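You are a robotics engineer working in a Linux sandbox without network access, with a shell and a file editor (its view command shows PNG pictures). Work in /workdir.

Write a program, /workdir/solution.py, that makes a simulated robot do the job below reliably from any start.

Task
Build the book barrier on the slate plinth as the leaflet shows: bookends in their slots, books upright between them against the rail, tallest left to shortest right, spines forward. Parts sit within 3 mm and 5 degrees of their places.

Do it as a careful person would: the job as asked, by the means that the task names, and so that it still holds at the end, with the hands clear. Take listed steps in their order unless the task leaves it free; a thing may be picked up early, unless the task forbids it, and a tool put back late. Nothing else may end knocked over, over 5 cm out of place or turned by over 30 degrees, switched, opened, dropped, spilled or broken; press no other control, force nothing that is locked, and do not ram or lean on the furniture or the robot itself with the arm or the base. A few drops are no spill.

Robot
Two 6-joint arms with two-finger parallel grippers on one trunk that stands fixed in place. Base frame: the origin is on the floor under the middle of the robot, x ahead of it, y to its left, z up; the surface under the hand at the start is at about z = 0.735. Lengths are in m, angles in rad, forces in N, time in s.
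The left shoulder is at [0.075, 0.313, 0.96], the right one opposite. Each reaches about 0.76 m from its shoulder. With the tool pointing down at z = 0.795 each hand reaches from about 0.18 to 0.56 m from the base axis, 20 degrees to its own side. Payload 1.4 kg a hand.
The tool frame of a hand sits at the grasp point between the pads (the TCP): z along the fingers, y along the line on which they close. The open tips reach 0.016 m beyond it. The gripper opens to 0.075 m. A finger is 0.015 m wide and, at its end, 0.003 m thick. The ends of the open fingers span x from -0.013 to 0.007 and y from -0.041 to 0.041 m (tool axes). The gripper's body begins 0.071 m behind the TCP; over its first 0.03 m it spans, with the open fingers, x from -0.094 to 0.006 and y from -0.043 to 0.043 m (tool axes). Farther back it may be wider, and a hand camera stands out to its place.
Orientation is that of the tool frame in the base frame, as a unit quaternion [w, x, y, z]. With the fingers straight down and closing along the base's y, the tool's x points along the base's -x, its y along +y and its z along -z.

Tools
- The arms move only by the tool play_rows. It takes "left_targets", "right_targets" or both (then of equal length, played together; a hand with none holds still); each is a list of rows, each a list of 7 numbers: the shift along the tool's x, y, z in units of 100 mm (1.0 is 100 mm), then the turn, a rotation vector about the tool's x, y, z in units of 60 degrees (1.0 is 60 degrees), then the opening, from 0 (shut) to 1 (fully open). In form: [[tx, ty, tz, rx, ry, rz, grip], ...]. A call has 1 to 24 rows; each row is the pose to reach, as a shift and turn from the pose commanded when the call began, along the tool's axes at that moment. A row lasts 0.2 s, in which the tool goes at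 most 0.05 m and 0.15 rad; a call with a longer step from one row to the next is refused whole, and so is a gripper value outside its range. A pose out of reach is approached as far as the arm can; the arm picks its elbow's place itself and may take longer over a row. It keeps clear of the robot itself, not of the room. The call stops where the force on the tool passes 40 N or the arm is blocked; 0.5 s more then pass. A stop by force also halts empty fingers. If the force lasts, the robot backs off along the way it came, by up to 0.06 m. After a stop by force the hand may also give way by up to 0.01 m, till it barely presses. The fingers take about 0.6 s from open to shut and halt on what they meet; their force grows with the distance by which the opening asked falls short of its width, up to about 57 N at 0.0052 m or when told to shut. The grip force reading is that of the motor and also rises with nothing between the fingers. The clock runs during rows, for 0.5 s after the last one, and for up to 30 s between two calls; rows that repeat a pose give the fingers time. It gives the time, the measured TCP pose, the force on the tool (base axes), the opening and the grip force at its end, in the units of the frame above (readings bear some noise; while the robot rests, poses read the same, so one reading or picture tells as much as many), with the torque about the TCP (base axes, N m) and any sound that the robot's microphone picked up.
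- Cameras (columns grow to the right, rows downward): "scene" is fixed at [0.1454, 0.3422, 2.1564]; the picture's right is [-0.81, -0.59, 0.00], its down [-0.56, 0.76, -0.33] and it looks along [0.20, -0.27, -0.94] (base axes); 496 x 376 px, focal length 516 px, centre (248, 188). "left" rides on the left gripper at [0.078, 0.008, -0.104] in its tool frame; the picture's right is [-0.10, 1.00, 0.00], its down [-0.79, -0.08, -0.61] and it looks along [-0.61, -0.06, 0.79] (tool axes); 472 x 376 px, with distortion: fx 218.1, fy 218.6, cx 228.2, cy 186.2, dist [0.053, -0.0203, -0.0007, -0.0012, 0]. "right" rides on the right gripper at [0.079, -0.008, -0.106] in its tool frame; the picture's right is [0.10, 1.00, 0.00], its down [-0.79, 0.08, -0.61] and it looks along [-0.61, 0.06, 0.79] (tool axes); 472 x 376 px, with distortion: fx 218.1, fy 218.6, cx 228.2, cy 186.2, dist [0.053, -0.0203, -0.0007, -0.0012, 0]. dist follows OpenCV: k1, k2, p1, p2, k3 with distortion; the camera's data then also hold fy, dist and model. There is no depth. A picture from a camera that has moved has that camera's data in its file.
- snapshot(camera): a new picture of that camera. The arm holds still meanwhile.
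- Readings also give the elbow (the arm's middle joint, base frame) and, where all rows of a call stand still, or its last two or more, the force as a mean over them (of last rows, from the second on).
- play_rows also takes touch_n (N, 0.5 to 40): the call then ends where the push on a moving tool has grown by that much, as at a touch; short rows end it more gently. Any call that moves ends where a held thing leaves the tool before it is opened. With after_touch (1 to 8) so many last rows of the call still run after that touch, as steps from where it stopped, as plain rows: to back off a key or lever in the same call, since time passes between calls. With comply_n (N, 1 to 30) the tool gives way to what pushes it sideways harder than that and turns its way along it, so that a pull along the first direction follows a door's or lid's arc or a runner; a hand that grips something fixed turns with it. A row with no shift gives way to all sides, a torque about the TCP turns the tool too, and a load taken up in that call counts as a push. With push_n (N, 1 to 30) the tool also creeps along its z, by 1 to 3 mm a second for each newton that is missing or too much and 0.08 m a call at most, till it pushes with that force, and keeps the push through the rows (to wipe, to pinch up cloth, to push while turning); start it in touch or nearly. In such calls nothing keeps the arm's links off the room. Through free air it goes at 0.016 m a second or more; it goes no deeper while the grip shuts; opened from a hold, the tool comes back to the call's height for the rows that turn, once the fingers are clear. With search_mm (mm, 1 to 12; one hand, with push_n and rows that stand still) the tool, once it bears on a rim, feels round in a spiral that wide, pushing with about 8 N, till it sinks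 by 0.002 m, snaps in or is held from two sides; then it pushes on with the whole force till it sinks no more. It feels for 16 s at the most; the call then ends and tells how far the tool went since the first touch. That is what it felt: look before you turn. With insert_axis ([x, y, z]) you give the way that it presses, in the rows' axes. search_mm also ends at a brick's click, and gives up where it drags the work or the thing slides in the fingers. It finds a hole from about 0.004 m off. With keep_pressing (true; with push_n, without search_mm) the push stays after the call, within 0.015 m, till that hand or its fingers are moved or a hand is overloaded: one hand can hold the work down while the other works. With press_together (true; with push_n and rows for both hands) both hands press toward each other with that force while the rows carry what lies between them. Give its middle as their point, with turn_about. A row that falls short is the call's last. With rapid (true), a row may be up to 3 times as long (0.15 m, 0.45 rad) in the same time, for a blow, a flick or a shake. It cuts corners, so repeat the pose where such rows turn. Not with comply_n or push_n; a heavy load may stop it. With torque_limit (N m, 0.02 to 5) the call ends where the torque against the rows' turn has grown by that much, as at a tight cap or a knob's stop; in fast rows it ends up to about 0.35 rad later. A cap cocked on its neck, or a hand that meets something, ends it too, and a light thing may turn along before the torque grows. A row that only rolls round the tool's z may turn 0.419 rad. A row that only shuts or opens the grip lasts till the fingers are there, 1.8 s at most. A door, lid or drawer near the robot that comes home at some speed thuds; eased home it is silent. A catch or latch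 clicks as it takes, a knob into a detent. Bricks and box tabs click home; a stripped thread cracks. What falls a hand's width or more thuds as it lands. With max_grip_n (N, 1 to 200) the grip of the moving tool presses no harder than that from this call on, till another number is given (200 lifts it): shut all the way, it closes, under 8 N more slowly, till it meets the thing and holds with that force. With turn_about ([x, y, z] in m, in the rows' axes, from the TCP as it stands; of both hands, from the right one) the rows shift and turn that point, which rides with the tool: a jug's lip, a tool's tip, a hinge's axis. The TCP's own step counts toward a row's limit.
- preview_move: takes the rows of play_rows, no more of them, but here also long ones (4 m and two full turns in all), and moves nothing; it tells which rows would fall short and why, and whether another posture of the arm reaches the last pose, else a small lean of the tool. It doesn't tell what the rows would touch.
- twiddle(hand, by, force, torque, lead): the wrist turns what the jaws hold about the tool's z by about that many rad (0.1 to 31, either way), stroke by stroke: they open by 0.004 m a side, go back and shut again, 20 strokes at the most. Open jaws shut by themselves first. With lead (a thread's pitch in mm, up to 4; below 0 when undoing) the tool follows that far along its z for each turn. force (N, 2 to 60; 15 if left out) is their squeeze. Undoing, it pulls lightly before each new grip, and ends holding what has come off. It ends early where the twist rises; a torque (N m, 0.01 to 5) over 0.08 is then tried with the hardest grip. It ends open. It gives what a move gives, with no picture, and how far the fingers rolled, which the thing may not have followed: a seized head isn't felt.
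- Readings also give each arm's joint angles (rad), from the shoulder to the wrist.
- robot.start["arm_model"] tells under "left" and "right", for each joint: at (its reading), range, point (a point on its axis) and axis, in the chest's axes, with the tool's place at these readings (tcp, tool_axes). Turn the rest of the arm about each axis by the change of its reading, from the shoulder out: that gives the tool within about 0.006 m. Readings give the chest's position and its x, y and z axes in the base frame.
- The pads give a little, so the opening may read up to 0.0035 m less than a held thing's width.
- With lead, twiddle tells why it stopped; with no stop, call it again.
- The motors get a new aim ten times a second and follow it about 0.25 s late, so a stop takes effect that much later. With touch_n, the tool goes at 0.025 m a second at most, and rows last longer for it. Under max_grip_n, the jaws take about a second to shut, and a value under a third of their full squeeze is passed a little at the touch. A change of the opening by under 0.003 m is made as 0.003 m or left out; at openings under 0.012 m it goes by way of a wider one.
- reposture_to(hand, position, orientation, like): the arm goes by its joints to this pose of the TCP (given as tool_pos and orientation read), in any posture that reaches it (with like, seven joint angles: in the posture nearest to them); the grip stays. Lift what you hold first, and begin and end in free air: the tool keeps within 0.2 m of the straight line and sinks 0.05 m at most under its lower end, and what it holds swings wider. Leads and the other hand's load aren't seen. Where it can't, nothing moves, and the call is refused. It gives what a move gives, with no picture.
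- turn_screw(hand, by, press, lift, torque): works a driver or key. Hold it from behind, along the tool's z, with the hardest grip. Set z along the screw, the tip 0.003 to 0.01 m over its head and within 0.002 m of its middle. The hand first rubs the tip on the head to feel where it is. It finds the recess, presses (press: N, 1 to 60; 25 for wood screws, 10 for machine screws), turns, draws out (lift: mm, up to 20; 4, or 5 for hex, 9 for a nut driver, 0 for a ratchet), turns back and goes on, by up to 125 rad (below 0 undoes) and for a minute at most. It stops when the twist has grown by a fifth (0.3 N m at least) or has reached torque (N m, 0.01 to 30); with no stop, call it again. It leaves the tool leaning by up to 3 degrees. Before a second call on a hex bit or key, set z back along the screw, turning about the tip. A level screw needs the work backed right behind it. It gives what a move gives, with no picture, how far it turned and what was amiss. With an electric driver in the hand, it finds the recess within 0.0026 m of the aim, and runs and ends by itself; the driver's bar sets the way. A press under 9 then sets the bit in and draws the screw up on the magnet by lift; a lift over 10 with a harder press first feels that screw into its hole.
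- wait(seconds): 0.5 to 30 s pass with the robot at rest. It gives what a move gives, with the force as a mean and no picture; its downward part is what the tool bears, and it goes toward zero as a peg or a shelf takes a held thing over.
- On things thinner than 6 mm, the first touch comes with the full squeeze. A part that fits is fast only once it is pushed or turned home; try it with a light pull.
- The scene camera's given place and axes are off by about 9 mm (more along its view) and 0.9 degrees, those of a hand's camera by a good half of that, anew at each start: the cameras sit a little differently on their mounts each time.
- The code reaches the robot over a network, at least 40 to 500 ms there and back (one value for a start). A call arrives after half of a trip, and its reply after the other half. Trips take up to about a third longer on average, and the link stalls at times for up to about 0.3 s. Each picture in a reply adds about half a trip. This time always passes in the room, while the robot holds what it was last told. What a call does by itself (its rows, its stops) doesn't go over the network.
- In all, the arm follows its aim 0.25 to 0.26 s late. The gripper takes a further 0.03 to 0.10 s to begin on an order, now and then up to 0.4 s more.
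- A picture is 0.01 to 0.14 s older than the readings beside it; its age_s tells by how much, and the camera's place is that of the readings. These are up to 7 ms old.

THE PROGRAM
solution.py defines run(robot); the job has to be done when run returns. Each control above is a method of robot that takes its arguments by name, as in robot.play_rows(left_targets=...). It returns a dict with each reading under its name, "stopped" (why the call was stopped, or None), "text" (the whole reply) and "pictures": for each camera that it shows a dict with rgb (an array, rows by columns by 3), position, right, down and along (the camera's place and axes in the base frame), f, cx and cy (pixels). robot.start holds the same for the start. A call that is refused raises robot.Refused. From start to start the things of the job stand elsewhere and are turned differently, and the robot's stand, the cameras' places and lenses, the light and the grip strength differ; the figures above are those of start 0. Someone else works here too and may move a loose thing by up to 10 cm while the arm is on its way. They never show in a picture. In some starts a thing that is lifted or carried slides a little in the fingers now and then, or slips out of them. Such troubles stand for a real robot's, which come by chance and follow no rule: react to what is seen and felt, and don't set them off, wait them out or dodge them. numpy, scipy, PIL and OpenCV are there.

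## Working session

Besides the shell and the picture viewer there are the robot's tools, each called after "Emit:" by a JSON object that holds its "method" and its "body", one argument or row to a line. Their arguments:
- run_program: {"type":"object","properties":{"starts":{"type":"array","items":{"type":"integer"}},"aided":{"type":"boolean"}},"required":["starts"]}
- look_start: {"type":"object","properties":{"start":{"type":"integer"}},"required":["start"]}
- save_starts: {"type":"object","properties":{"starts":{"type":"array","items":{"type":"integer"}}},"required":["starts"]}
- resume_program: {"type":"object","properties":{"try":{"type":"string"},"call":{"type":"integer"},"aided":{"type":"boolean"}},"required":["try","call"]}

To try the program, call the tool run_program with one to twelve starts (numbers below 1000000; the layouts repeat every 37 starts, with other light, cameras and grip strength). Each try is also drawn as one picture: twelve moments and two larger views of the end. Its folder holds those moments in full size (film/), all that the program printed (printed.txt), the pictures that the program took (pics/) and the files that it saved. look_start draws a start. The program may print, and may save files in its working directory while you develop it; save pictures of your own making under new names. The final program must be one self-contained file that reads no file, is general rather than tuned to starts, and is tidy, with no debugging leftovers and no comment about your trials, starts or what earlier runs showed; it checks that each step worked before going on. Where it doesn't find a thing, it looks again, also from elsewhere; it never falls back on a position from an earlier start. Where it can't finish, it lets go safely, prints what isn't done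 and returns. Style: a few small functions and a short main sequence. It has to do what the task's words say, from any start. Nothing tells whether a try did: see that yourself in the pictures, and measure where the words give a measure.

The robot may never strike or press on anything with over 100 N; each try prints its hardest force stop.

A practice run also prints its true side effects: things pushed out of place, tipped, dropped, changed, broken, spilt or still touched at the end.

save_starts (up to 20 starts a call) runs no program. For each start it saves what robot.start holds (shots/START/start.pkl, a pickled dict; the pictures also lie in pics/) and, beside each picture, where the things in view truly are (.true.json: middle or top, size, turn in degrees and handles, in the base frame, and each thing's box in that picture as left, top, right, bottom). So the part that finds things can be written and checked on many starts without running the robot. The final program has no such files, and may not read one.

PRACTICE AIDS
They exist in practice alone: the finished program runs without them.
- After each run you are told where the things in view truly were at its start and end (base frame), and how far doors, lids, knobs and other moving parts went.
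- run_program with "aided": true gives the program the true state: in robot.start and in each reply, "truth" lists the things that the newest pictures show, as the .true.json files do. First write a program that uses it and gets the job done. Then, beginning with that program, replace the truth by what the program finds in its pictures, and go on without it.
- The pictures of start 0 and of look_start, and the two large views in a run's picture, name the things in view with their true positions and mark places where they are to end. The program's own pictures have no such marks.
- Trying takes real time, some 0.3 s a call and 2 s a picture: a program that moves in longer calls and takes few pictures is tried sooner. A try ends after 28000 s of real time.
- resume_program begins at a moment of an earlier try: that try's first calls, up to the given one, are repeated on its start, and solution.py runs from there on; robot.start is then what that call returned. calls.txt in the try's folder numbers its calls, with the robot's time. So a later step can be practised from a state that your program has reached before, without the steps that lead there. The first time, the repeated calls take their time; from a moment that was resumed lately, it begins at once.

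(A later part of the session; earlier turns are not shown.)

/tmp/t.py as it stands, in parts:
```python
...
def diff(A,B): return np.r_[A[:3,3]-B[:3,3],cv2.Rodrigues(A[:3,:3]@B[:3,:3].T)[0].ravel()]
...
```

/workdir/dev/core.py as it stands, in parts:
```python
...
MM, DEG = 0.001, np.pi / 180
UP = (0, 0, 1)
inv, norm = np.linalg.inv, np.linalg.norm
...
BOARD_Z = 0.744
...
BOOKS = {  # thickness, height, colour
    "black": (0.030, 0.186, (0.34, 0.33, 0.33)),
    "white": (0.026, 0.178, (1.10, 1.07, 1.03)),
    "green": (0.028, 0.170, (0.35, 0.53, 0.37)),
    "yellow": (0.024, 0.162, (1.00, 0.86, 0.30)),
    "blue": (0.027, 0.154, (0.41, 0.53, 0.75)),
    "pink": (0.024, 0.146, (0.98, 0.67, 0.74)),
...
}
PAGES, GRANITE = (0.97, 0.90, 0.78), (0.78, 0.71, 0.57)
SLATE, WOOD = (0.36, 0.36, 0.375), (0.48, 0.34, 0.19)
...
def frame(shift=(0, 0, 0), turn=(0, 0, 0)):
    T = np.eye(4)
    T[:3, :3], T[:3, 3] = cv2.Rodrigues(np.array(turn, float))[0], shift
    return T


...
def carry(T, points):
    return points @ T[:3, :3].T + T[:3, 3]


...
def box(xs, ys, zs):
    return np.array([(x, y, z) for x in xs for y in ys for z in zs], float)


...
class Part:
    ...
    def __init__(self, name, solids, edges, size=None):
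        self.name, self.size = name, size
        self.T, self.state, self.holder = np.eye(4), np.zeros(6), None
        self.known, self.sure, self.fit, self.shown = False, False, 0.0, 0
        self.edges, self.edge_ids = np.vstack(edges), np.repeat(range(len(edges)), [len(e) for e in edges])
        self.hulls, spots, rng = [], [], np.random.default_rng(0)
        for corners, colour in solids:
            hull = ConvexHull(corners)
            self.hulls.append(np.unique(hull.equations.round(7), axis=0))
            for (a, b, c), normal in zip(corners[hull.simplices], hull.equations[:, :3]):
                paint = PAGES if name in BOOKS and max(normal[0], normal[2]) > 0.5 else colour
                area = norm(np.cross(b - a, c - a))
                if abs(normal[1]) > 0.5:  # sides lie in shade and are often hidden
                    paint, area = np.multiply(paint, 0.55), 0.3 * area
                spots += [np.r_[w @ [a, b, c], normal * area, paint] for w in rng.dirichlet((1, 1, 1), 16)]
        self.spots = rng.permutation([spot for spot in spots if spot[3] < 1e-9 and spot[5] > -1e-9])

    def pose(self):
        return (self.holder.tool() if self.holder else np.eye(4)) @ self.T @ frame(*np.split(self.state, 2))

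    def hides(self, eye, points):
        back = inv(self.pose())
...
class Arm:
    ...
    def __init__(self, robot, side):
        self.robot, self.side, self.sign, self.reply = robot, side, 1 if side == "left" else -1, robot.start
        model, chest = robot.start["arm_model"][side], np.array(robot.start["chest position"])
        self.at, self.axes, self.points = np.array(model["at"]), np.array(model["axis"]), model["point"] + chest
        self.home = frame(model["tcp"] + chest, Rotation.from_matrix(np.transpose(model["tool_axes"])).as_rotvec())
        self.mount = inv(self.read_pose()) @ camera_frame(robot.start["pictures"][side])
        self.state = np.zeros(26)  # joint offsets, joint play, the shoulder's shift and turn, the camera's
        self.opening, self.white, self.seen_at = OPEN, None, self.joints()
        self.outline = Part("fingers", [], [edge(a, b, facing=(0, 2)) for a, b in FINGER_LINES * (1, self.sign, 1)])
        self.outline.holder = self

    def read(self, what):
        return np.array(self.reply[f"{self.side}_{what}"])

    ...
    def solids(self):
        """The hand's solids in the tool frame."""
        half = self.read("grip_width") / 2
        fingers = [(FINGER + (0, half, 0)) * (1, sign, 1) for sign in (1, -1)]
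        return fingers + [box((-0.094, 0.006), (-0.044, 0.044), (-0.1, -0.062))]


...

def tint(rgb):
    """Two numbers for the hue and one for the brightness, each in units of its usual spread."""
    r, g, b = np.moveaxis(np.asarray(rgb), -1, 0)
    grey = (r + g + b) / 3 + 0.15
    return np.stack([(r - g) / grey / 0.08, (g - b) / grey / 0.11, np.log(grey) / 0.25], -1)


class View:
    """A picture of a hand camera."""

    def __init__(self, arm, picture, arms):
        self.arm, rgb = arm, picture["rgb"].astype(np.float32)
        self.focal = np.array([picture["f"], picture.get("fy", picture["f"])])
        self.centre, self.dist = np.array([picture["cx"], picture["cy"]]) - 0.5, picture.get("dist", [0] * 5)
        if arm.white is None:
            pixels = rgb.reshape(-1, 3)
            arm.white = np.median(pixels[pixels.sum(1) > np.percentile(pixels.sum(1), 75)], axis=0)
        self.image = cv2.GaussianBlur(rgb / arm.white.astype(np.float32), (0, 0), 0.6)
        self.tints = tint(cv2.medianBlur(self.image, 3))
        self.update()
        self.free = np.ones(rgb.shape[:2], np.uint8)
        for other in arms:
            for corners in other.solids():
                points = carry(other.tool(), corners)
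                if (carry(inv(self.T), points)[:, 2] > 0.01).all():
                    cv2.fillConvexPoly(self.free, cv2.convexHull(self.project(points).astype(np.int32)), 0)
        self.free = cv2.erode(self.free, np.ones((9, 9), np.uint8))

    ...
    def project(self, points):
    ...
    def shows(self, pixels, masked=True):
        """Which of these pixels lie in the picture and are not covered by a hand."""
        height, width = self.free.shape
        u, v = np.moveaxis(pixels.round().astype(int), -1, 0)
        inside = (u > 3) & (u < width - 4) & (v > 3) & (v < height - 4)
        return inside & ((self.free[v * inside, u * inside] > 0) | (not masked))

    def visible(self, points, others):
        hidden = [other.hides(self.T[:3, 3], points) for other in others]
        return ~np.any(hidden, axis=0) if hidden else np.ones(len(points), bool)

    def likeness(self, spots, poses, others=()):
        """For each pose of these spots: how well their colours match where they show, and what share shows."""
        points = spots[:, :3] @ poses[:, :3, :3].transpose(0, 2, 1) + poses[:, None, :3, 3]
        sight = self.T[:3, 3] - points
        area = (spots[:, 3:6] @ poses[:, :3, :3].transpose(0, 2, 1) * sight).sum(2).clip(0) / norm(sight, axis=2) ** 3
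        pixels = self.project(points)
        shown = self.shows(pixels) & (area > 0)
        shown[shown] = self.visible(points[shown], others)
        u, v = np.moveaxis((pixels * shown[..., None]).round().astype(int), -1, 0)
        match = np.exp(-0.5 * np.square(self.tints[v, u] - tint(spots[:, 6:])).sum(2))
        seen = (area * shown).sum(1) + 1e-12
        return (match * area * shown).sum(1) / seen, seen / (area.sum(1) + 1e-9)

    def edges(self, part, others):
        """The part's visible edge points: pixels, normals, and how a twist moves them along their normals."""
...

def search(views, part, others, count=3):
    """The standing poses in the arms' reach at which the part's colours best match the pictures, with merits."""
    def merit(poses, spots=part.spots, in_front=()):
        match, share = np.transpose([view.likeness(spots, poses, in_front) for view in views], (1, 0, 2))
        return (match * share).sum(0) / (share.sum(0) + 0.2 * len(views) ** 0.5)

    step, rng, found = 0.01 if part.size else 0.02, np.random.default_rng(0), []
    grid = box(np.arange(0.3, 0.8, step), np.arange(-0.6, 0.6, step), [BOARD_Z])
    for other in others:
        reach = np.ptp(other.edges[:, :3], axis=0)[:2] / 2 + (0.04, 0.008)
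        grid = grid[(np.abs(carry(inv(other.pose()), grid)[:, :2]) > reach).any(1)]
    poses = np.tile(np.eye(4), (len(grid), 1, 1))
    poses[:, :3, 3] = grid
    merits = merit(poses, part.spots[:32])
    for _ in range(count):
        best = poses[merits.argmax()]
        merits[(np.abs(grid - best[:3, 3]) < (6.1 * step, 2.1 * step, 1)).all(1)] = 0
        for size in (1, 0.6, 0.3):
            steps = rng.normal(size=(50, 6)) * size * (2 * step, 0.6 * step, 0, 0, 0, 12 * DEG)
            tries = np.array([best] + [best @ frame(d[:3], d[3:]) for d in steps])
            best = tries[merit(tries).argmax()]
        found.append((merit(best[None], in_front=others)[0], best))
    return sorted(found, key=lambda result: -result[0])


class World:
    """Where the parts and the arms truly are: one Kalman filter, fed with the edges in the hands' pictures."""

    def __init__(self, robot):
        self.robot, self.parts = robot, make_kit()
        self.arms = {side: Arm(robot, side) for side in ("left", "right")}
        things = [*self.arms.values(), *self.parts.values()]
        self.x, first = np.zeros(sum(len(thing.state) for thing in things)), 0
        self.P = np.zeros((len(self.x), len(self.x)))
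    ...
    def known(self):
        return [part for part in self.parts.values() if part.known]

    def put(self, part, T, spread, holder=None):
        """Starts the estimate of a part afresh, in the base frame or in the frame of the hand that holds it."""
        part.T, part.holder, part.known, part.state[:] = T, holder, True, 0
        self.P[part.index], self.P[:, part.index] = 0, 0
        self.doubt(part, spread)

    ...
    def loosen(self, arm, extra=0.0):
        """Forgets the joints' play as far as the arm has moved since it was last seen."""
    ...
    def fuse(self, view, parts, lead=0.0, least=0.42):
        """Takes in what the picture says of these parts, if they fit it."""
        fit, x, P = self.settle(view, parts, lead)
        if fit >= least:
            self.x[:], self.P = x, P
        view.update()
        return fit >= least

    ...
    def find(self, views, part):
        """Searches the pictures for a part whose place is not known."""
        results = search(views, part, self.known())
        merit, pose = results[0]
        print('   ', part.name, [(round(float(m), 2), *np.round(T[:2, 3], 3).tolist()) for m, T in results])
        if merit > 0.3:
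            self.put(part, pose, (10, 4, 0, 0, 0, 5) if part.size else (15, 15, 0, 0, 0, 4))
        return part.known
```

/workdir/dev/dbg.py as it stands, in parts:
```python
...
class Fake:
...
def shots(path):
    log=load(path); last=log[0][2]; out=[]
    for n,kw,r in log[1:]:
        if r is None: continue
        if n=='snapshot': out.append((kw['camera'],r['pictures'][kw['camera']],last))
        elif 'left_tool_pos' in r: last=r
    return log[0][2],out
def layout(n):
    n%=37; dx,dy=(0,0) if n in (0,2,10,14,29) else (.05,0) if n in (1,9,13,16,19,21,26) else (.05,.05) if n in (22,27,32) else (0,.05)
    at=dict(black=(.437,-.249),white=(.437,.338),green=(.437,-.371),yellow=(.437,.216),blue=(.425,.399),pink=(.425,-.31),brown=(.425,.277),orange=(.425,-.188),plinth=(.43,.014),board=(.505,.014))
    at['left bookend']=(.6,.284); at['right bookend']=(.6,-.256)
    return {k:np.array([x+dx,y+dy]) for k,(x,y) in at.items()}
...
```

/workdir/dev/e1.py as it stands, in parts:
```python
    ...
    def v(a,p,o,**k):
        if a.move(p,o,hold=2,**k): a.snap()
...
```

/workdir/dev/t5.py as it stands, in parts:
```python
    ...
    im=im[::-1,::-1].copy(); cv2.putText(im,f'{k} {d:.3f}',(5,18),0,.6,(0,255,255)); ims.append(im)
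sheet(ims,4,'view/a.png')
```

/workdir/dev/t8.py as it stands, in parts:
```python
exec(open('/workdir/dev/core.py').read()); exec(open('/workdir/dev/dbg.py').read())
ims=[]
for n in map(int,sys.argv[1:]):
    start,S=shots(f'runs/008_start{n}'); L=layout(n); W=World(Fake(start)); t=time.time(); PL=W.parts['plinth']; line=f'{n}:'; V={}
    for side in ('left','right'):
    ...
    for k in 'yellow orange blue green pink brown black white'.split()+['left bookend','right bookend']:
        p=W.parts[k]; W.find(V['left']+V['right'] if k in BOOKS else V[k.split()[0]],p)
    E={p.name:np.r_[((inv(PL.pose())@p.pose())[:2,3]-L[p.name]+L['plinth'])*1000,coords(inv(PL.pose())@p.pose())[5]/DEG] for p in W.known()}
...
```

```bash
cd /workdir; cat > dev/t9.py <<'E'
exec(open('/workdir/dev/core.py').read()); exec(open('/workdir/dev/dbg.py').read())
import collections
cols=collections.defaultdict(list)
for n in (1,2,3,5,6,8,9,10,13,22,27,32):
    start,S=shots(f'runs/008_start{n}'); L=layout(n); W=World(Fake(start))
    for k,p in W.parts.items(): W.put(p,frame((*L[k],BOARD_Z)),(.5,.5,0,0,0,.2))
    for side in ('left','right'):
        a=W.arms[side]; mine=[x for x in S if x[0]==side]
        a.reply=start; W.fuse(View(a,start['pictures'][side],W.arms.values()),[a.outline]); a.white=None
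        for i in (2,3,4,1,0):
            _,pic,r=mine[i]
            for b in W.arms.values(): b.reply=r
            W.loosen(a); v=View(a,pic,W.arms.values()); K=W.known()
            if not W.fuse(v,K,least=.55): print(n,side,i,'fail'); continue
            for p in K:
                P=carry(p.pose(),p.spots[:,:3]); N=p.spots[:,3:6]@p.pose()[:3,:3].T; sight=v.T[:3,3]-P; sight/=norm(sight,axis=1)[:,None]
                px=v.project(P); ok=((sight*N).sum(1)/norm(N,axis=1)>0.3)&v.shows(px); ok[ok]=v.visible(P[ok],K)
                u=px[ok].round().astype(int); c=cv2.medianBlur(v.image,3)[u[:,1],u[:,0]]
                for s_,c_ in zip(p.spots[ok],c):
                    f='xyz'[np.abs(s_[3:6]).argmax()]
                    cols[('pages' if p.name in BOOKS and f=='z' else 'wood' if s_[2]>.025 and p.name=='plinth' else p.name[-7:],f)].append(c_)
pickle.dump(dict(cols),open('dev/cols.pkl','wb'))
im=np.full((900,1800,3),255,np.uint8)
for k,c in cols.items():
    if k[1]=='y' and k[0]!='bookend': continue
    c=np.array(c)[::max(1,len(c)//700)]; col=tuple(int(x) for x in np.clip(np.median(c,0)[::-1]*200,0,255)); g=c.mean(1)
    for x,y,gg in zip(c[:,0]-c[:,1],c[:,1]-c[:,2],g):
        cv2.circle(im,(int(300+x*800),int(600-y*800)),1,col,-1); cv2.circle(im,(int(950+np.hypot(x,y)*900),int(880-gg*650)),1,col,-1)
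    m=np.median(c,0); cv2.putText(im,k[0]+k[1],(int(300+(m[0]-m[1])*800),int(600-(m[1]-m[2])*800)),0,.45,(0,0,0)); cv2.putText(im,k[0]+k[1],(int(950+np.hypot(m[0]-m[1],m[1]-m[2])*900),int(880-m.mean()*650)),0,.45,(0,0,0))
cv2.imwrite('view/a.png',im)
E
python dev/t9.py
```

```text
(no output)
```

View /workdir/view/a.png

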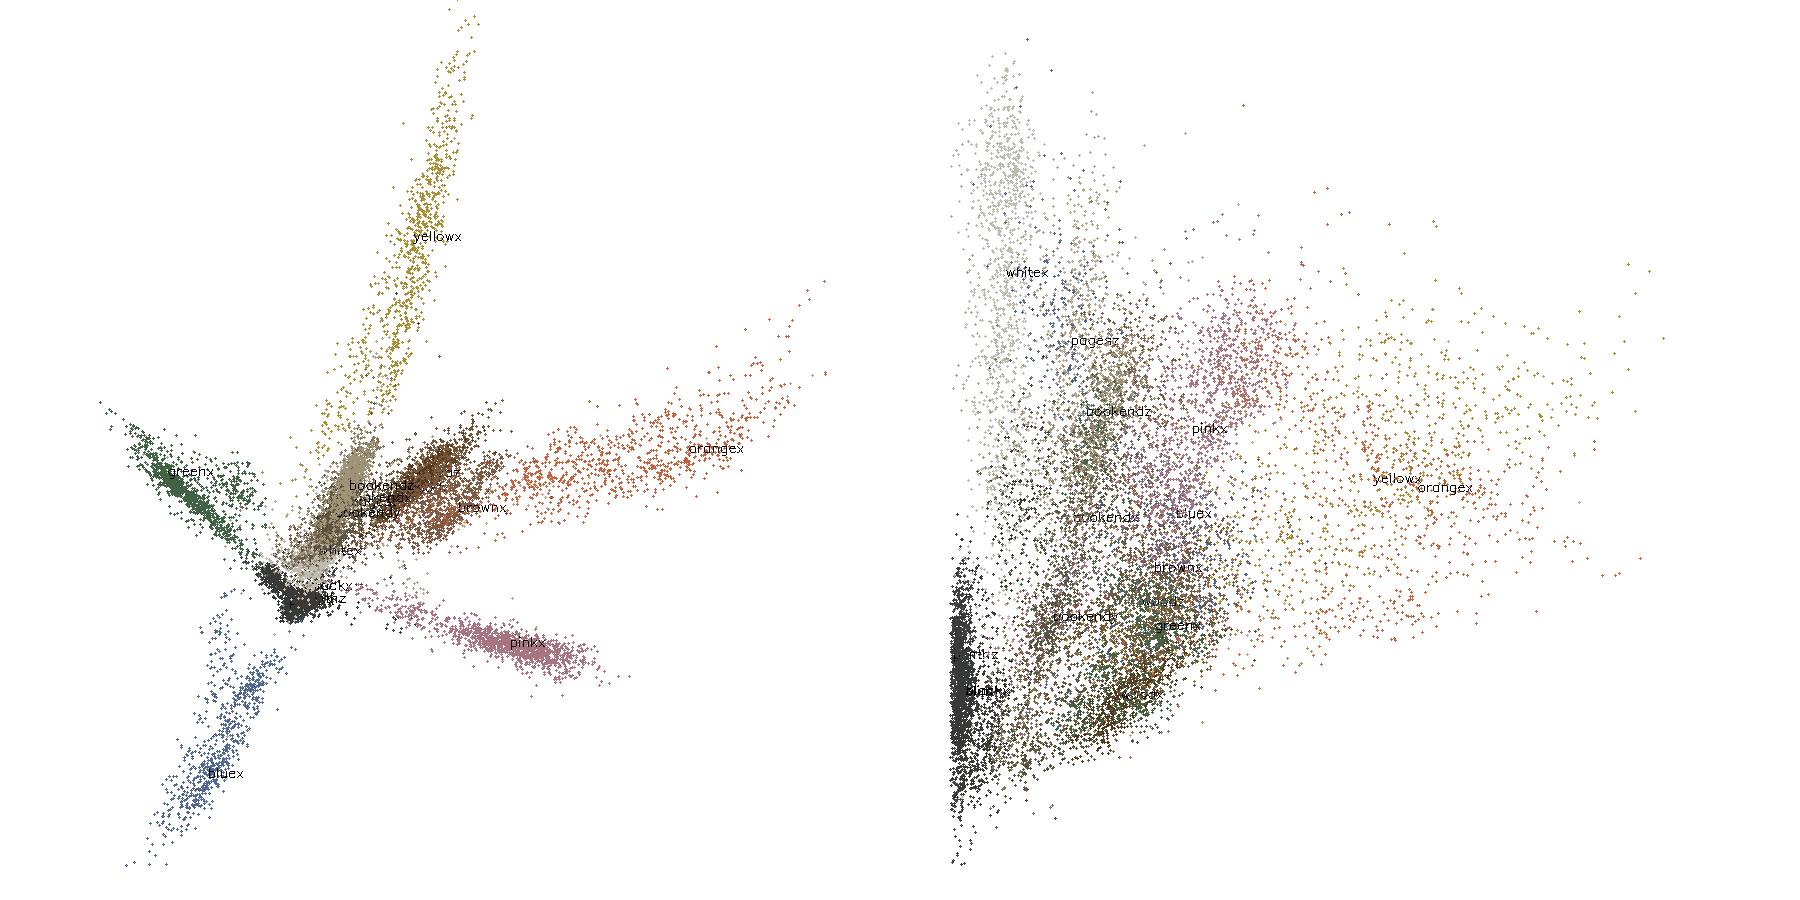

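```bash
cd /workdir; python - <<'E'
s=open('dev/core.py').read()
def rep(a,b,new):
    global s
    i=s.index(a); j=s.index(b,i) if b else len(s); s=s[:i]+new+s[j:]
rep('def tint','class View','''def colour_match(seen, paint):
    """From 0 to 1: whether these are the paint's colours, in more or less light and gloss."""
    hue, own = np.diff(seen), np.diff(paint)
    strength = ((hue * own).sum(-1) / ((own * own).sum(-1) + 1e-9)).clip(0.65, 1.35)
    off_hue = norm(hue - strength[..., None] * own, axis=-1) / (0.022 + 0.08 * norm(own, axis=-1))
    off_light = np.log((seen.mean(-1) + 0.1) / (paint.mean(-1) + 0.1)) / 0.33
    return np.exp(-0.5 * (off_hue ** 2 + off_light ** 2))


''')
s=s.replace("        self.tints = tint(cv2.medianBlur(self.image, 3))\n","        self.colours = cv2.medianBlur(self.image, 3)\n")
s=s.replace("np.exp(-0.5 * np.square(self.tints[v, u] - tint(spots[:, 6:])).sum(2))","colour_match(self.colours[v, u], spots[:, 6:])")
s=s.replace("paint, area = np.multiply(paint, 0.55), 0.3 * area","paint, area = np.multiply(paint, 0.6), area * (0.03 if name in BOOKS else 0.5)")
s=s.replace("        self.spots = rng.permutation([spot for spot in spots if spot[3] < 1e-9 and spot[5] > -1e-9])\n",'''        self.spots = rng.permutation([spot for spot in spots if spot[3] < 1e-9 and spot[5] > -1e-9])
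        if solids:  # spots on the floor before it, which are not to have its colour
            front, side = self.edges[:, 0].min(), self.edges[:, 1].max()
            self.apron = np.array([(*point, *UP, *solids[0][1]) for point in
                                   box(front - MM * np.array([4, 10]), side * np.array([-0.5, 0.5]), [0])])
''')
s=s.replace('''        match, share = np.transpose([view.likeness(spots, poses, in_front) for view in views], (1, 0, 2))
        return (match * share).sum(0) / (share.sum(0) + 0.2 * len(views) ** 0.5)
''','''        return rate(spots, poses, in_front) - 0.4 * rate(part.apron, poses, in_front)
''').replace('''    def merit(poses, spots=part.spots, in_front=()):
''','''    def rate(spots, poses, in_front):
        match, share = np.transpose([view.likeness(spots, poses, in_front) for view in views], (1, 0, 2))
        return (match * share).sum(0) / (share.sum(0) + 0.2 * len(views) ** 0.5)

    def merit(poses, spots=part.spots, in_front=()):
''')
s=s.replace("part.spots[:32]","part.spots[part.spots[:, 4] == 0][:32]")
s=s.replace("    poses = np.tile(np.eye(4), (len(grid), 1, 1))\n    poses[:, :3, 3] = grid\n    merits = merit(poses, part","""        if other.name == "plinth" and part.name not in BOOKS:
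            grid = grid[(carry(inv(other.pose()), grid)[:, 1] > 0) == (part.name == "left bookend")]
    poses = np.tile(np.eye(4), (len(grid), 1, 1))\n    poses[:, :3, 3] = grid\n    merits = merit(poses, part""")
s=s.replace("part.spots[part.spots[:, 4] == 0][:32]","part.spots[:48]")
open('dev/core.py','w').write(s)
s=open('dev/t8.py').read()
s=s.replace("V['left']+V['right'] if k in BOOKS else V[k.split()[0]]","V['left']+V['right']")
open('dev/t8.py','w').write(s)
E
export OMP_NUM_THREADS=1 OPENBLAS_NUM_THREADS=1; python dev/t8.py 22 1 2 3 5 6 > /tmp/o1 2>&1 & python dev/t8.py 8 9 10 13 27 32 >/tmp/o2 2>&1; wait; grep -hv "^    " /tmp/o1 /tmp/o2; head -11 /tmp/o1
```

```text
22: 0.85 0.82 0.83 0.84 0.82 0.17!! 0.84 0.77 0.68 0.67 2 11
  missing [] bla[ 7  2 -1] whi[ 3  0 -2] gre[ 7 -2 -4] yel[8 5 1] blu[ 8  0 -3] pin[7 6 3] bro[7 3 0] ora[ 7  3 -5] lef[ 7  3 -5] rig[174 270   0]
1: 0.92 0.91 0.88 0.89 0.80 0.91 0.91 0.87 0.82 0.74 1 10
  missing [] bla[2 2 2] whi[ 280 -249    5] gre[2 2 1] yel[ 2 -2  5] blu[ 7 -4  0] pin[4 3 2] bro[ 5 -7  0] ora[5 4 0] lef[-10 -16  -4] rig[ -3  -2 -12]
2: 0.92 0.94 0.92 0.85 0.71 0.90 0.90 0.87 0.80 0.64 1 10
  missing [] bla[7 4 4] whi[ 5 -1  0] gre[4 2 2] yel[5 3 0] blu[3 3 1] pin[4 4 0] bro[ 5  3 -1] ora[4 4 1] lef[ 7 -2 -3] rig[ 6 -1 -3]
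3: 0.92 0.90 0.91 0.87 0.84 0.90 0.87 0.79 0.71 0.58 1 10
  missing [] bla[0 3 6] whi[ 358 -439  -13] gre[6 2 4] yel[-1  1  1] blu[-1  1  2] pin[3 5 4] bro[-4  0  2] ora[2 3 2] lef[ 1 -4 -4] rig[ 12  -3 -14]
5: 0.91 0.89 0.91 0.88 0.85 0.90 0.88 0.75 0.71 0.54 1 10
  missing [] bla[ 6  3 -1] whi[ 408 -444   -7] gre[4 3 1] yel[-2 -4  3] blu[ 2 -5  1] pin[4 1 2] bro[-2 -5  3] ora[ 5  1 -3] lef[ 2 -9 -2] rig[  1   1 -19]
6: 0.94 0.93 0.93 0.92 0.86 0.93 0.93 0.82 0.57 0.52 1 10
  missing [] bla[13  3  5] whi[ 283 -146    0] gre[-72 708   4] yel[6 8 6] blu[ 6  5 -1] pin[4 4 2] bro[1 4 3] ora[9 5 4] lef[ 7  2 -3] rig[ 25  -1 -15]
8: 0.90 0.86 0.87 0.87 0.80 0.91 0.89 0.81 0.70 0.61 2 16
  missing [] bla[5 4 3] whi[ 271 -286    6] gre[4 2 0] yel[3 1 1] blu[2 0 3] pin[4 2 2] bro[2 0 2] ora[6 3 1] lef[ 2 -4 -3] rig[ 15  -3 -15]
9: 0.92 0.90 0.86 0.86 0.76 0.90 0.85 0.81 0.80 0.69 2 16
  missing [] bla[9 4 3] whi[ 9 -1 -5] gre[8 4 4] yel[10  9  7] blu[9 5 3] pin[6 5 3] bro[10  5  0] ora[7 5 2] lef[16  6 -7] rig[ 28   0 -15]
10: 0.93 0.92 0.90 0.83 0.72 0.86 0.87 0.84 0.82 0.70 2 12
  missing [] bla[ 3 -1 -4] whi[ 284 -185    4] gre[-35 711  -5] yel[1 6 2] blu[4 5 2] pin[0 5 1] bro[-2  4  0] ora[6 5 3] lef[ 6  1 -5] rig[12 -1 -8]
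13: 0.92 0.91 0.92 0.87 0.83 0.87 0.82 0.77 0.78 0.68 1 10
  missing [] bla[8 7 6] whi[-3 -2  0] gre[6 3 1] yel[6 5 3] blu[-4  5  4] pin[4 6 4] bro[4 6 4] ora[8 5 2] lef[10  7 -7] rig[ 36   1 -11]
27: 0.91 0.91 0.92 0.90 0.86 0.94 0.89 0.86 0.78 0.73 1 10
  missing [] bla[13  3  4] whi[ 283 -264    8] gre[8 5 4] yel[8 6 1] blu[ 7  5 -1] pin[6 5 1] bro[8 6 3] ora[8 5 2] lef[11  4 -2] rig[179 121  -4]
32: 0.91 0.87 0.89 0.88 0.91 0.94 0.91 0.85 0.68 0.69 1 10
  missing [] bla[5 5 5] whi[ 282 -180    1] gre[5 1 1] yel[3 4 1] blu[4 4 5] pin[5 3 1] bro[-2  3  3] ora[5 4 0] lef[ 6  1 -4] rig[ 23   2 -35]
    plinth [(0.58, 0.47, 0.054), (0.46, 0.475, -0.002), (0.37, 0.485, -0.079)]
    yellow [(0.55, 0.483, 0.271), (0.26, 0.408, 0.391), (0.25, 0.469, 0.394)]
    orange [(0.39, 0.47, -0.135), (0.35, 0.476, 0.334), (0.27, 0.404, 0.392)]
    blue [(0.46, 0.471, 0.448), (0.42, 0.454, 0.421), (0.31, 0.397, 0.391)]
    green [(0.34, 0.482, -0.323), (0.31, 0.619, 0.109), (0.27, 0.415, 0.392)]
    pink [(0.45, 0.47, -0.255), (0.27, 0.452, 0.328), (0.25, 0.399, 0.389)]
    brown [(0.58, 0.47, 0.33), (0.26, 0.391, 0.389), (0.19, 0.355, 0.571)]
    black [(0.35, 0.483, -0.197), (0.28, 0.451, 0.381), (0.21, 0.62, -0.228)]
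    white [(0.59, 0.478, 0.387), (0.48, 0.752, 0.166), (0.46, 0.739, 0.234)]
    left bookend [(0.62, 0.645, 0.337), (0.55, 0.665, 0.349), (0.45, 0.8, 0.06)]
    right bookend [(0.45, 0.812, 0.065), (0.43, 0.805, 0.055), (0.38, 0.811, 0.005)]
```

```bash
cd /workdir; python - <<'E'
s=open('dev/core.py').read()
def rep(a,b,new):
    global s
    i=s.index(a); j=s.index(b,i) if b else len(s); s=s[:i]+new+s[j:]
s=s.replace("""        area = (spots[:, 3:6] @ poses[:, :3, :3].transpose(0, 2, 1) * sight).sum(2).clip(0) / norm(sight, axis=2) ** 3
""","""        area = (spots[:, 3:6] @ poses[:, :3, :3].transpose(0, 2, 1) * sight).sum(2).clip(0) / norm(sight, axis=2)
""")
s=s.replace("""                area = norm(np.cross(b - a, c - a))
""","""                area = norm(np.cross(b - a, c - a)) * (0.35 if paint is PAGES else 1)
""")
rep("        if solids:  # spots","\n    def pose","""        (front, right), (_, left) = self.edges[:, :2].min(0), self.edges[:, :2].max(0)
        floor = np.r_[box(front - MM * np.array([6, 12]), [right / 2, left / 2], [0])]
        self.apron = np.array([(*point, *UP, *FELT) for point in floor])
""")
s=s.replace("PAGES, GRANITE = (0.97, 0.90, 0.78), (0.78, 0.71, 0.57)","PAGES, GRANITE, FELT = (0.97, 0.90, 0.78), (0.78, 0.71, 0.57), (0.27, 0.31, 0.26)")
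rep("    def rate(spots","    step, rng, found","""    def merit(poses, spots=part.spots, in_front=()):
        match, share = np.transpose([view.likeness(spots, poses, in_front) for view in views], (1, 0, 2))
        on_felt = np.max([np.prod(view.likeness(part.apron, poses), axis=0) for view in views], axis=0)
        return (match * share).sum(0) / (share.sum(0) + 0.2 * len(views) ** 0.5) * (0.5 + 0.5 * on_felt)

""")
s=s.replace("np.arange(0.3, 0.8, step)","np.arange(0.33, 0.76, step)").replace("merit > 0.3:","merit > 0.22:")
open('dev/core.py','w').write(s)
E
export OMP_NUM_THREADS=1 OPENBLAS_NUM_THREADS=1; python dev/t8.py 22 1 2 3 5 6 > /tmp/o1 2>&1 & python dev/t8.py 8 9 10 13 27 32 >/tmp/o2 2>&1; wait; grep -hv "^    " /tmp/o1 /tmp/o2; grep -h "^    " /tmp/o1 /tmp/o2 | python -c "
import sys,collections,re
d=collections.defaultdict(list)
for l in sys.stdin:
    k,r=l.strip().split(' [',1); r=eval('['+r); far=[x for x in r[1:] if abs(x[2]-r[0][2])>.04 or abs(x[1]-r[0][1])>.08]; d[k].append('%d/%d'%(r[0][0]*100,far[0][0]*100 if far else 0))
for k in d: print(k,*d[k])"
```

```text
22: 0.85 0.82 0.83 0.83 0.83 0.85 0.84 0.77 0.69 0.66 2 13
  missing [] bla[ 8 10  7] whi[ 266 -133   -5] gre[12  2  3] yel[11 11  1] blu[ 4 12 11] pin[10  9  7] bro[10 14  6] ora[21  6  3] lef[11 12 -2] rig[ 31  18 -29]
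1: 0.92 0.91 0.89 0.89 0.79 0.91 0.91 0.87 0.82 0.74 1 10
  missing [] bla[-1  5  6] whi[ 280 -258   -4] gre[1 0 0] yel[ 5 -1  7] blu[11  0  1] pin[4 7 6] bro[10  0  3] ora[4 2 2] lef[-2 -9 -4] rig[  2  -3 -20]
2: 0.92 0.94 0.92 0.86 0.70 0.90 0.90 0.87 0.80 0.64 1 9
  missing [] bla[9 3 3] whi[ 6 -4 -2] gre[ 5 -7 -7] yel[4 1 4] blu[5 2 2] pin[9 3 2] bro[4 1 1] ora[ 4  4 -1] lef[10 -8 15] rig[-4 -2  5]
3: 0.92 0.90 0.91 0.87 0.84 0.90 0.87 0.78 0.71 0.57 1 10
  missing [] bla[0 0 3] whi[ 282 -314    3] gre[ 4 -1 -1] yel[-1 -6 -4] blu[-1 -1  0] pin[-1 -1  0] bro[-2 -1  3] ora[0 2 3] lef[-4 -7  3] rig[ 10   0 -22]
5: 0.91 0.89 0.91 0.89 0.85 0.90 0.88 0.75 0.71 0.54 1 9
  missing [] bla[ 3 -1  0] whi[ 277 -299   -5] gre[3 3 3] yel[ 0 -8 -4] blu[ 5 -3  0] pin[ 3 -2 -4] bro[-2 -1  5] ora[ 7  0 -2] lef[ -9 -11   9] rig[ 20  -3 -14]
6: 0.94 0.93 0.93 0.92 0.87 0.93 0.93 0.82 0.58 0.51 1 9
  missing ['blue'] bla[8 2 2] whi[ 287 -151   -2] gre[7 2 3] yel[ 8  1 -4] pin[10  1  3] bro[9 2 4] ora[8 2 0] lef[ 6  1 -8] rig[ 18   1 -18]
8: 0.90 0.87 0.87 0.87 0.81 0.91 0.89 0.81 0.71 0.59 1 13
  missing [] bla[5 2 2] whi[ 276 -283   11] gre[5 2 0] yel[ 6 -5  0] blu[ 5 -3 -3] pin[ 5  0 -2] bro[ 7 -1  2] ora[ 4  1 -5] lef[ 7 -5  9] rig[ 16  -1 -19]
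9: 0.92 0.90 0.86 0.86 0.76 0.90 0.85 0.82 0.80 0.69 1 10
  missing [] bla[10  2  2] whi[ 284 -409    8] gre[10  1  2] yel[13  1  7] blu[14 -5 -4] pin[9 4 4] bro[15  2  4] ora[13  5  2] lef[ 4 -4  4] rig[ 22   0 -23]
10: 0.93 0.92 0.90 0.83 0.72 0.86 0.87 0.84 0.82 0.71 1 9
  missing [] bla[ 5  0 -3] whi[ 277 -197  -13] gre[4 2 2] yel[ 6  2 -4] blu[4 5 3] pin[5 4 2] bro[1 7 5] ora[11  5  2] lef[ 2  0 14] rig[ 25   0 -24]
13: 0.92 0.91 0.92 0.87 0.83 0.87 0.82 0.77 0.78 0.66 1 10
  missing [] bla[8 0 0] whi[ 288 -214  -10] gre[ 6 -4 -4] yel[ 5  1 -2] blu[10  9  4] pin[ 7 -1 -4] bro[6 5 2] ora[15  4  0] lef[1 0 1] rig[ 28   6 -20]
27: 0.91 0.92 0.92 0.90 0.86 0.93 0.89 0.86 0.78 0.70 1 11
  missing [] bla[-14 115 -20] whi[ 288 -281    5] gre[10 -3 -2] yel[6 3 8] blu[ 7 -4  4] pin[10  0  0] bro[10  2  7] ora[6 3 1] lef[ 4 -5 -7] rig[113 120  -5]
32: 0.91 0.87 0.89 0.89 0.91 0.94 0.91 0.85 0.69 0.70 1 9
  missing [] bla[6 8 8] whi[ 282 -251   10] gre[7 4 4] yel[ 5 -1 -4] blu[8 5 3] pin[7 3 2] bro[3 4 0] ora[8 6 0] lef[ 6  1 -8] rig[  9  31 -40]
plinth 50/28 56/38 53/48 48/33 57/48 53/48 57/51 44/35 53/35 49/47 42/27 47/32
yellow 46/15 47/0 47/14 43/14 43/15 42/14 43/18 46/0 43/0 47/0 44/0 44/0
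orange 42/0 50/0 42/23 46/0 43/0 38/18 42/0 48/0 42/0 44/0 46/0 42/0
blue 28/0 32/14 28/0 23/12 24/13 22/13 24/13 30/17 27/0 28/14 31/0 25/0
green 49/0 42/0 40/23 43/20 42/22 35/27 43/28 47/19 40/23 43/15 46/16 49/0
pink 56/0 51/13 55/14 52/0 50/15 46/12 50/0 57/0 55/0 53/0 50/0 56/0
brown 46/15 42/7 44/0 37/12 40/18 42/12 40/17 43/14 36/19 42/11 37/16 38/22
black 34/22 31/27 32/23 35/25 32/28 31/18 32/24 35/19 33/18 33/23 31/30 35/28
white 43/42 45/41 45/41 44/42 46/35 43/39 39/38 47/45 39/35 48/39 53/42 46/44
left bookend 61/0 54/0 49/0 56/28 56/0 56/0 51/0 50/35 48/0 56/39 50/37 57/0
right bookend 40/33 56/32 54/30 52/35 51/33 55/31 52/36 49/27 53/31 53/39 40/30 47/0
```

```bash
cd /workdir; python - <<'E'
s=open('dev/core.py').read()
def rep(a,b,new):
    global s
    i=s.index(a); j=s.index(b,i) if b else len(s); s=s[:i]+new+s[j:]
rep("        (front, right), (_, left)","\n    def pose","")
s=s.replace("PAGES, GRANITE, FELT = (0.97, 0.90, 0.78), (0.78, 0.71, 0.57), (0.27, 0.31, 0.26)","PAGES, GRANITE = (0.97, 0.90, 0.78), (0.78, 0.71, 0.57)")
rep("def search(","class World:",'''def search(views, part, others):
    """Standing poses in the arms' reach at which the part's colours stand out in the pictures, the best first."""
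    def match(poses, spots=part.spots, in_front=()):
        matches, shares = np.transpose([view.likeness(spots, poses, in_front) for view in views], (1, 0, 2))
        return (matches * shares).sum(0) / (shares.sum(0) + 0.2 * len(views) ** 0.5)

    def standing_out(poses, *args):
        beside = [match(poses @ frame((0, k * 4 * step, 0)), *args) for k in (1, -1)]
        return match(poses, *args) - 0.8 * np.minimum(*beside)

    step, rng, found = 0.01 if part.size else 0.02, np.random.default_rng(0), []
    grid = box(np.arange(0.33, 0.76, step), np.arange(-0.6, 0.6, step), [BOARD_Z])
    for other in others:
        local = carry(inv(other.pose()), grid)[:, :2]
        free = (np.abs(local) > np.ptp(other.edges[:, :2], axis=0) / 2 + (0.04, 0.008)).any(1)
        if other.name == "plinth" and part.name not in BOOKS:
            free &= (local[:, 1] > 0) == (part.name == "left bookend")
        grid = grid[free]
    poses = np.tile(np.eye(4), (len(grid), 1, 1))
    poses[:, :3, 3] = grid
    merits = standing_out(poses, part.spots[:48])
    for _ in range(3):
        best = np.r_[grid[merits.argmax()], 0, 0, 0]
        merits[(np.abs(grid - best[:3]) < (6.1 * step, 2.1 * step, 1)).all(1)] = -1
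        for size in (1, 0.6, 0.3):
            tries = best + rng.normal(size=(60, 6)) * size * (2 * step, 0.6 * step, 0, 0, 0, 10 * DEG)
            rated = match(np.array([frame(t[:3], t[3:]) for t in tries])) - 0.4 * tries[:, 5] ** 2
            best = tries[np.argsort(-rated)[:4]].mean(0)
        pose = frame(best[:3], best[3:])
        found.append((standing_out(pose[None], part.spots, others)[0], pose))
    return sorted(found, key=lambda result: -result[0])


''')
s=s.replace("merit > 0.22:","merit > 0.15:").replace("(0.41, 0.53, 0.75)","(0.40, 0.50, 0.70)")
open('dev/core.py','w').write(s)
E
cat > dev/sum8.sh <<'E'
export OMP_NUM_THREADS=1 OPENBLAS_NUM_THREADS=1; python dev/t8.py 22 1 2 3 5 6 > /tmp/o1 2>&1 & python dev/t8.py 8 9 10 13 27 32 >/tmp/o2 2>&1; wait; grep -hv "^    " /tmp/o1 /tmp/o2; grep -h "^    " /tmp/o1 /tmp/o2 | python -c "
import sys,collections,re
d=collections.defaultdict(list)
for l in sys.stdin:
    k,r=l.strip().split(' [',1); r=eval('['+r); far=[x for x in r[1:] if abs(x[2]-r[0][2])>.04 or abs(x[1]-r[0][1])>.08]; d[k].append('%d/%d'%(r[0][0]*100,far[0][0]*100 if far else 0))
for k in d: print(k,*d[k])"
E
bash dev/sum8.sh
```

```text
22: 0.24!! 0.57 0.62 0.58 0.65 0.16!! 0.83 0.77 0.69 0.67 2 23
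  missing [] bla[7 3 0] whi[ 9 -1 -2] gre[9 2 2] yel[13  0  3] blu[10  1  1] pin[ 8  1 -1] bro[13  2  3] ora[8 3 1] lef[ 4  1 -2] rig[17  3 -9]
1: 0.92 0.91 0.89 0.89 0.79 0.91 0.91 0.87 0.82 0.74 1 18
  missing [] bla[2 0 0] whi[14 -6 -2] gre[1 1 1] yel[ 5 -2  3] blu[ 8 -1  2] pin[5 2 2] bro[ 9 -3  0] ora[4 2 1] lef[ 2 -6 -5] rig[ -2  -2 -10]
2: 0.92 0.94 0.92 0.85 0.70 0.91 0.90 0.87 0.80 0.65 1 17
  missing [] bla[6 2 0] whi[7 2 2] gre[6 1 1] yel[8 3 3] blu[6 3 2] pin[9 4 2] bro[6 2 2] ora[6 3 0] lef[ 9  1 -3] rig[ 7  0 -3]
3: 0.92 0.90 0.91 0.87 0.83 0.34!! 0.88 0.80 0.70 0.57 1 17
  missing [] bla[-10   1   6] whi[ 0 -2 -2] gre[3 1 1] yel[-1 -1  0] blu[0 1 0] pin[3 1 0] bro[0 1 2] ora[2 1 1] lef[10 -2 -1] rig[ 2 -2 -5]
5: 0.91 0.89 0.91 0.89 0.84 0.90 0.87 0.74 0.71 0.55 1 17
  missing [] bla[3 1 1] whi[6 4 1] gre[2 1 1] yel[1 4 2] blu[ 9  8 -1] pin[ 3  1 -1] bro[-4  5  3] ora[6 3 0] lef[ 6  2 -3] rig[ 9  0 -7]
6: 0.93 0.93 0.93 0.92 0.86 0.93 0.93 0.82 0.58 0.51 1 22
  missing [] bla[9 4 3] whi[ 6  0 -2] gre[ 6 -2 -1] yel[5 5 2] blu[10  6  1] pin[7 2 0] bro[1 4 2] ora[11  5  3] lef[ 7  3 -2] rig[21 -1 -7]
8: 0.89 0.87 0.87 0.87 0.80 0.31!! 0.89 0.82 0.71 0.61 2 26
  missing [] bla[ 2  0 -1] whi[ 6 -2 -1] gre[3 1 1] yel[4 0 2] blu[5 0 1] pin[1 3 2] bro[ 1 -1  2] ora[5 2 0] lef[ 3 -4 -2] rig[ 8 -1 -7]
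9: 0.92 0.90 0.86 0.86 0.76 0.25!! 0.84 0.82 0.80 0.68 1 18
  missing [] bla[17  5  1] whi[11  7  2] gre[11 -1  1] yel[11  5  1] blu[13  7  3] pin[12  3  2] bro[10  7  3] ora[15  6 -2] lef[19  7 -3] rig[ 31   3 -11]
10: 0.93 0.92 0.90 0.82 0.74 0.86 0.87 0.84 0.82 0.71 1 18
  missing [] bla[ 3  1 -1] whi[0 1 0] gre[4 3 3] yel[4 5 0] blu[4 5 2] pin[4 4 2] bro[-2  7 -1] ora[6 4 1] lef[ 8  4 -5] rig[17 -1 -8]
13: 0.92 0.91 0.92 0.87 0.83 0.87 0.82 0.77 0.78 0.67 1 17
  missing [] bla[8 2 1] whi[0 1 0] gre[6 2 2] yel[10  2  0] blu[10  5  2] pin[8 1 1] bro[9 4 2] ora[12  5  0] lef[ 9  6 -2] rig[ 32   2 -10]
27: 0.91 0.92 0.92 0.90 0.86 0.94 0.89 0.87 0.77 0.72 1 17
  missing [] bla[6 2 1] whi[ 7 -3 -1] gre[ 9 -3 -3] yel[ 6 -1  1] blu[ 9 -2 -1] pin[ 8 -1 -2] bro[ 9 -2 -1] ora[6 3 2] lef[ 5 -3 -4] rig[  7   2 -13]
32: 0.91 0.87 0.89 0.89 0.91 0.94 0.91 0.85 0.69 0.69 1 19
  missing [] bla[5 3 2] whi[-3  2  3] gre[ 6 -3 -3] yel[8 4 1] blu[14  7  1] pin[5 2 1] bro[2 5 2] ora[10  4  0] lef[ 8  4 -5] rig[ 45   5 -10]
plinth 26/23 28/20 31/28 25/20 25/13 31/16 32/30 25/16 27/26 23/13 24/15 28/10
yellow 41/0 49/0 52/0 50/19 50/17 50/19 53/0 50/22 49/0 51/19 45/19 52/0
orange 40/19 45/0 44/26 36/0 41/25 37/25 38/21 44/19 44/22 46/23 45/19 41/0
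blue 49/20 47/17 47/23 38/18 37/21 34/18 40/23 47/23 45/22 46/24 44/21 39/17
green 53/0 45/0 46/12 40/18 47/18 44/0 43/0 45/0 44/0 45/19 49/0 53/0
pink 56/17 54/19 57/23 40/18 53/25 53/23 48/23 52/19 57/23 55/22 53/19 59/15
brown 46/18 49/15 53/17 46/18 47/18 46/20 49/24 51/21 49/21 52/24 46/20 47/14
black 28/19 28/19 32/0 26/17 32/21 30/17 28/22 28/20 34/16 32/18 27/23 33/16
white 54/34 49/17 52/35 40/32 47/17 46/19 47/22 49/28 44/18 45/27 45/21 42/24
left bookend 49/31 50/0 59/0 54/0 54/32 56/24 55/0 47/0 56/0 60/0 56/30 54/34
right bookend 31/20 49/0 51/0 42/17 42/21 47/0 44/16 44/21 45/13 42/0 41/27 38/25
```

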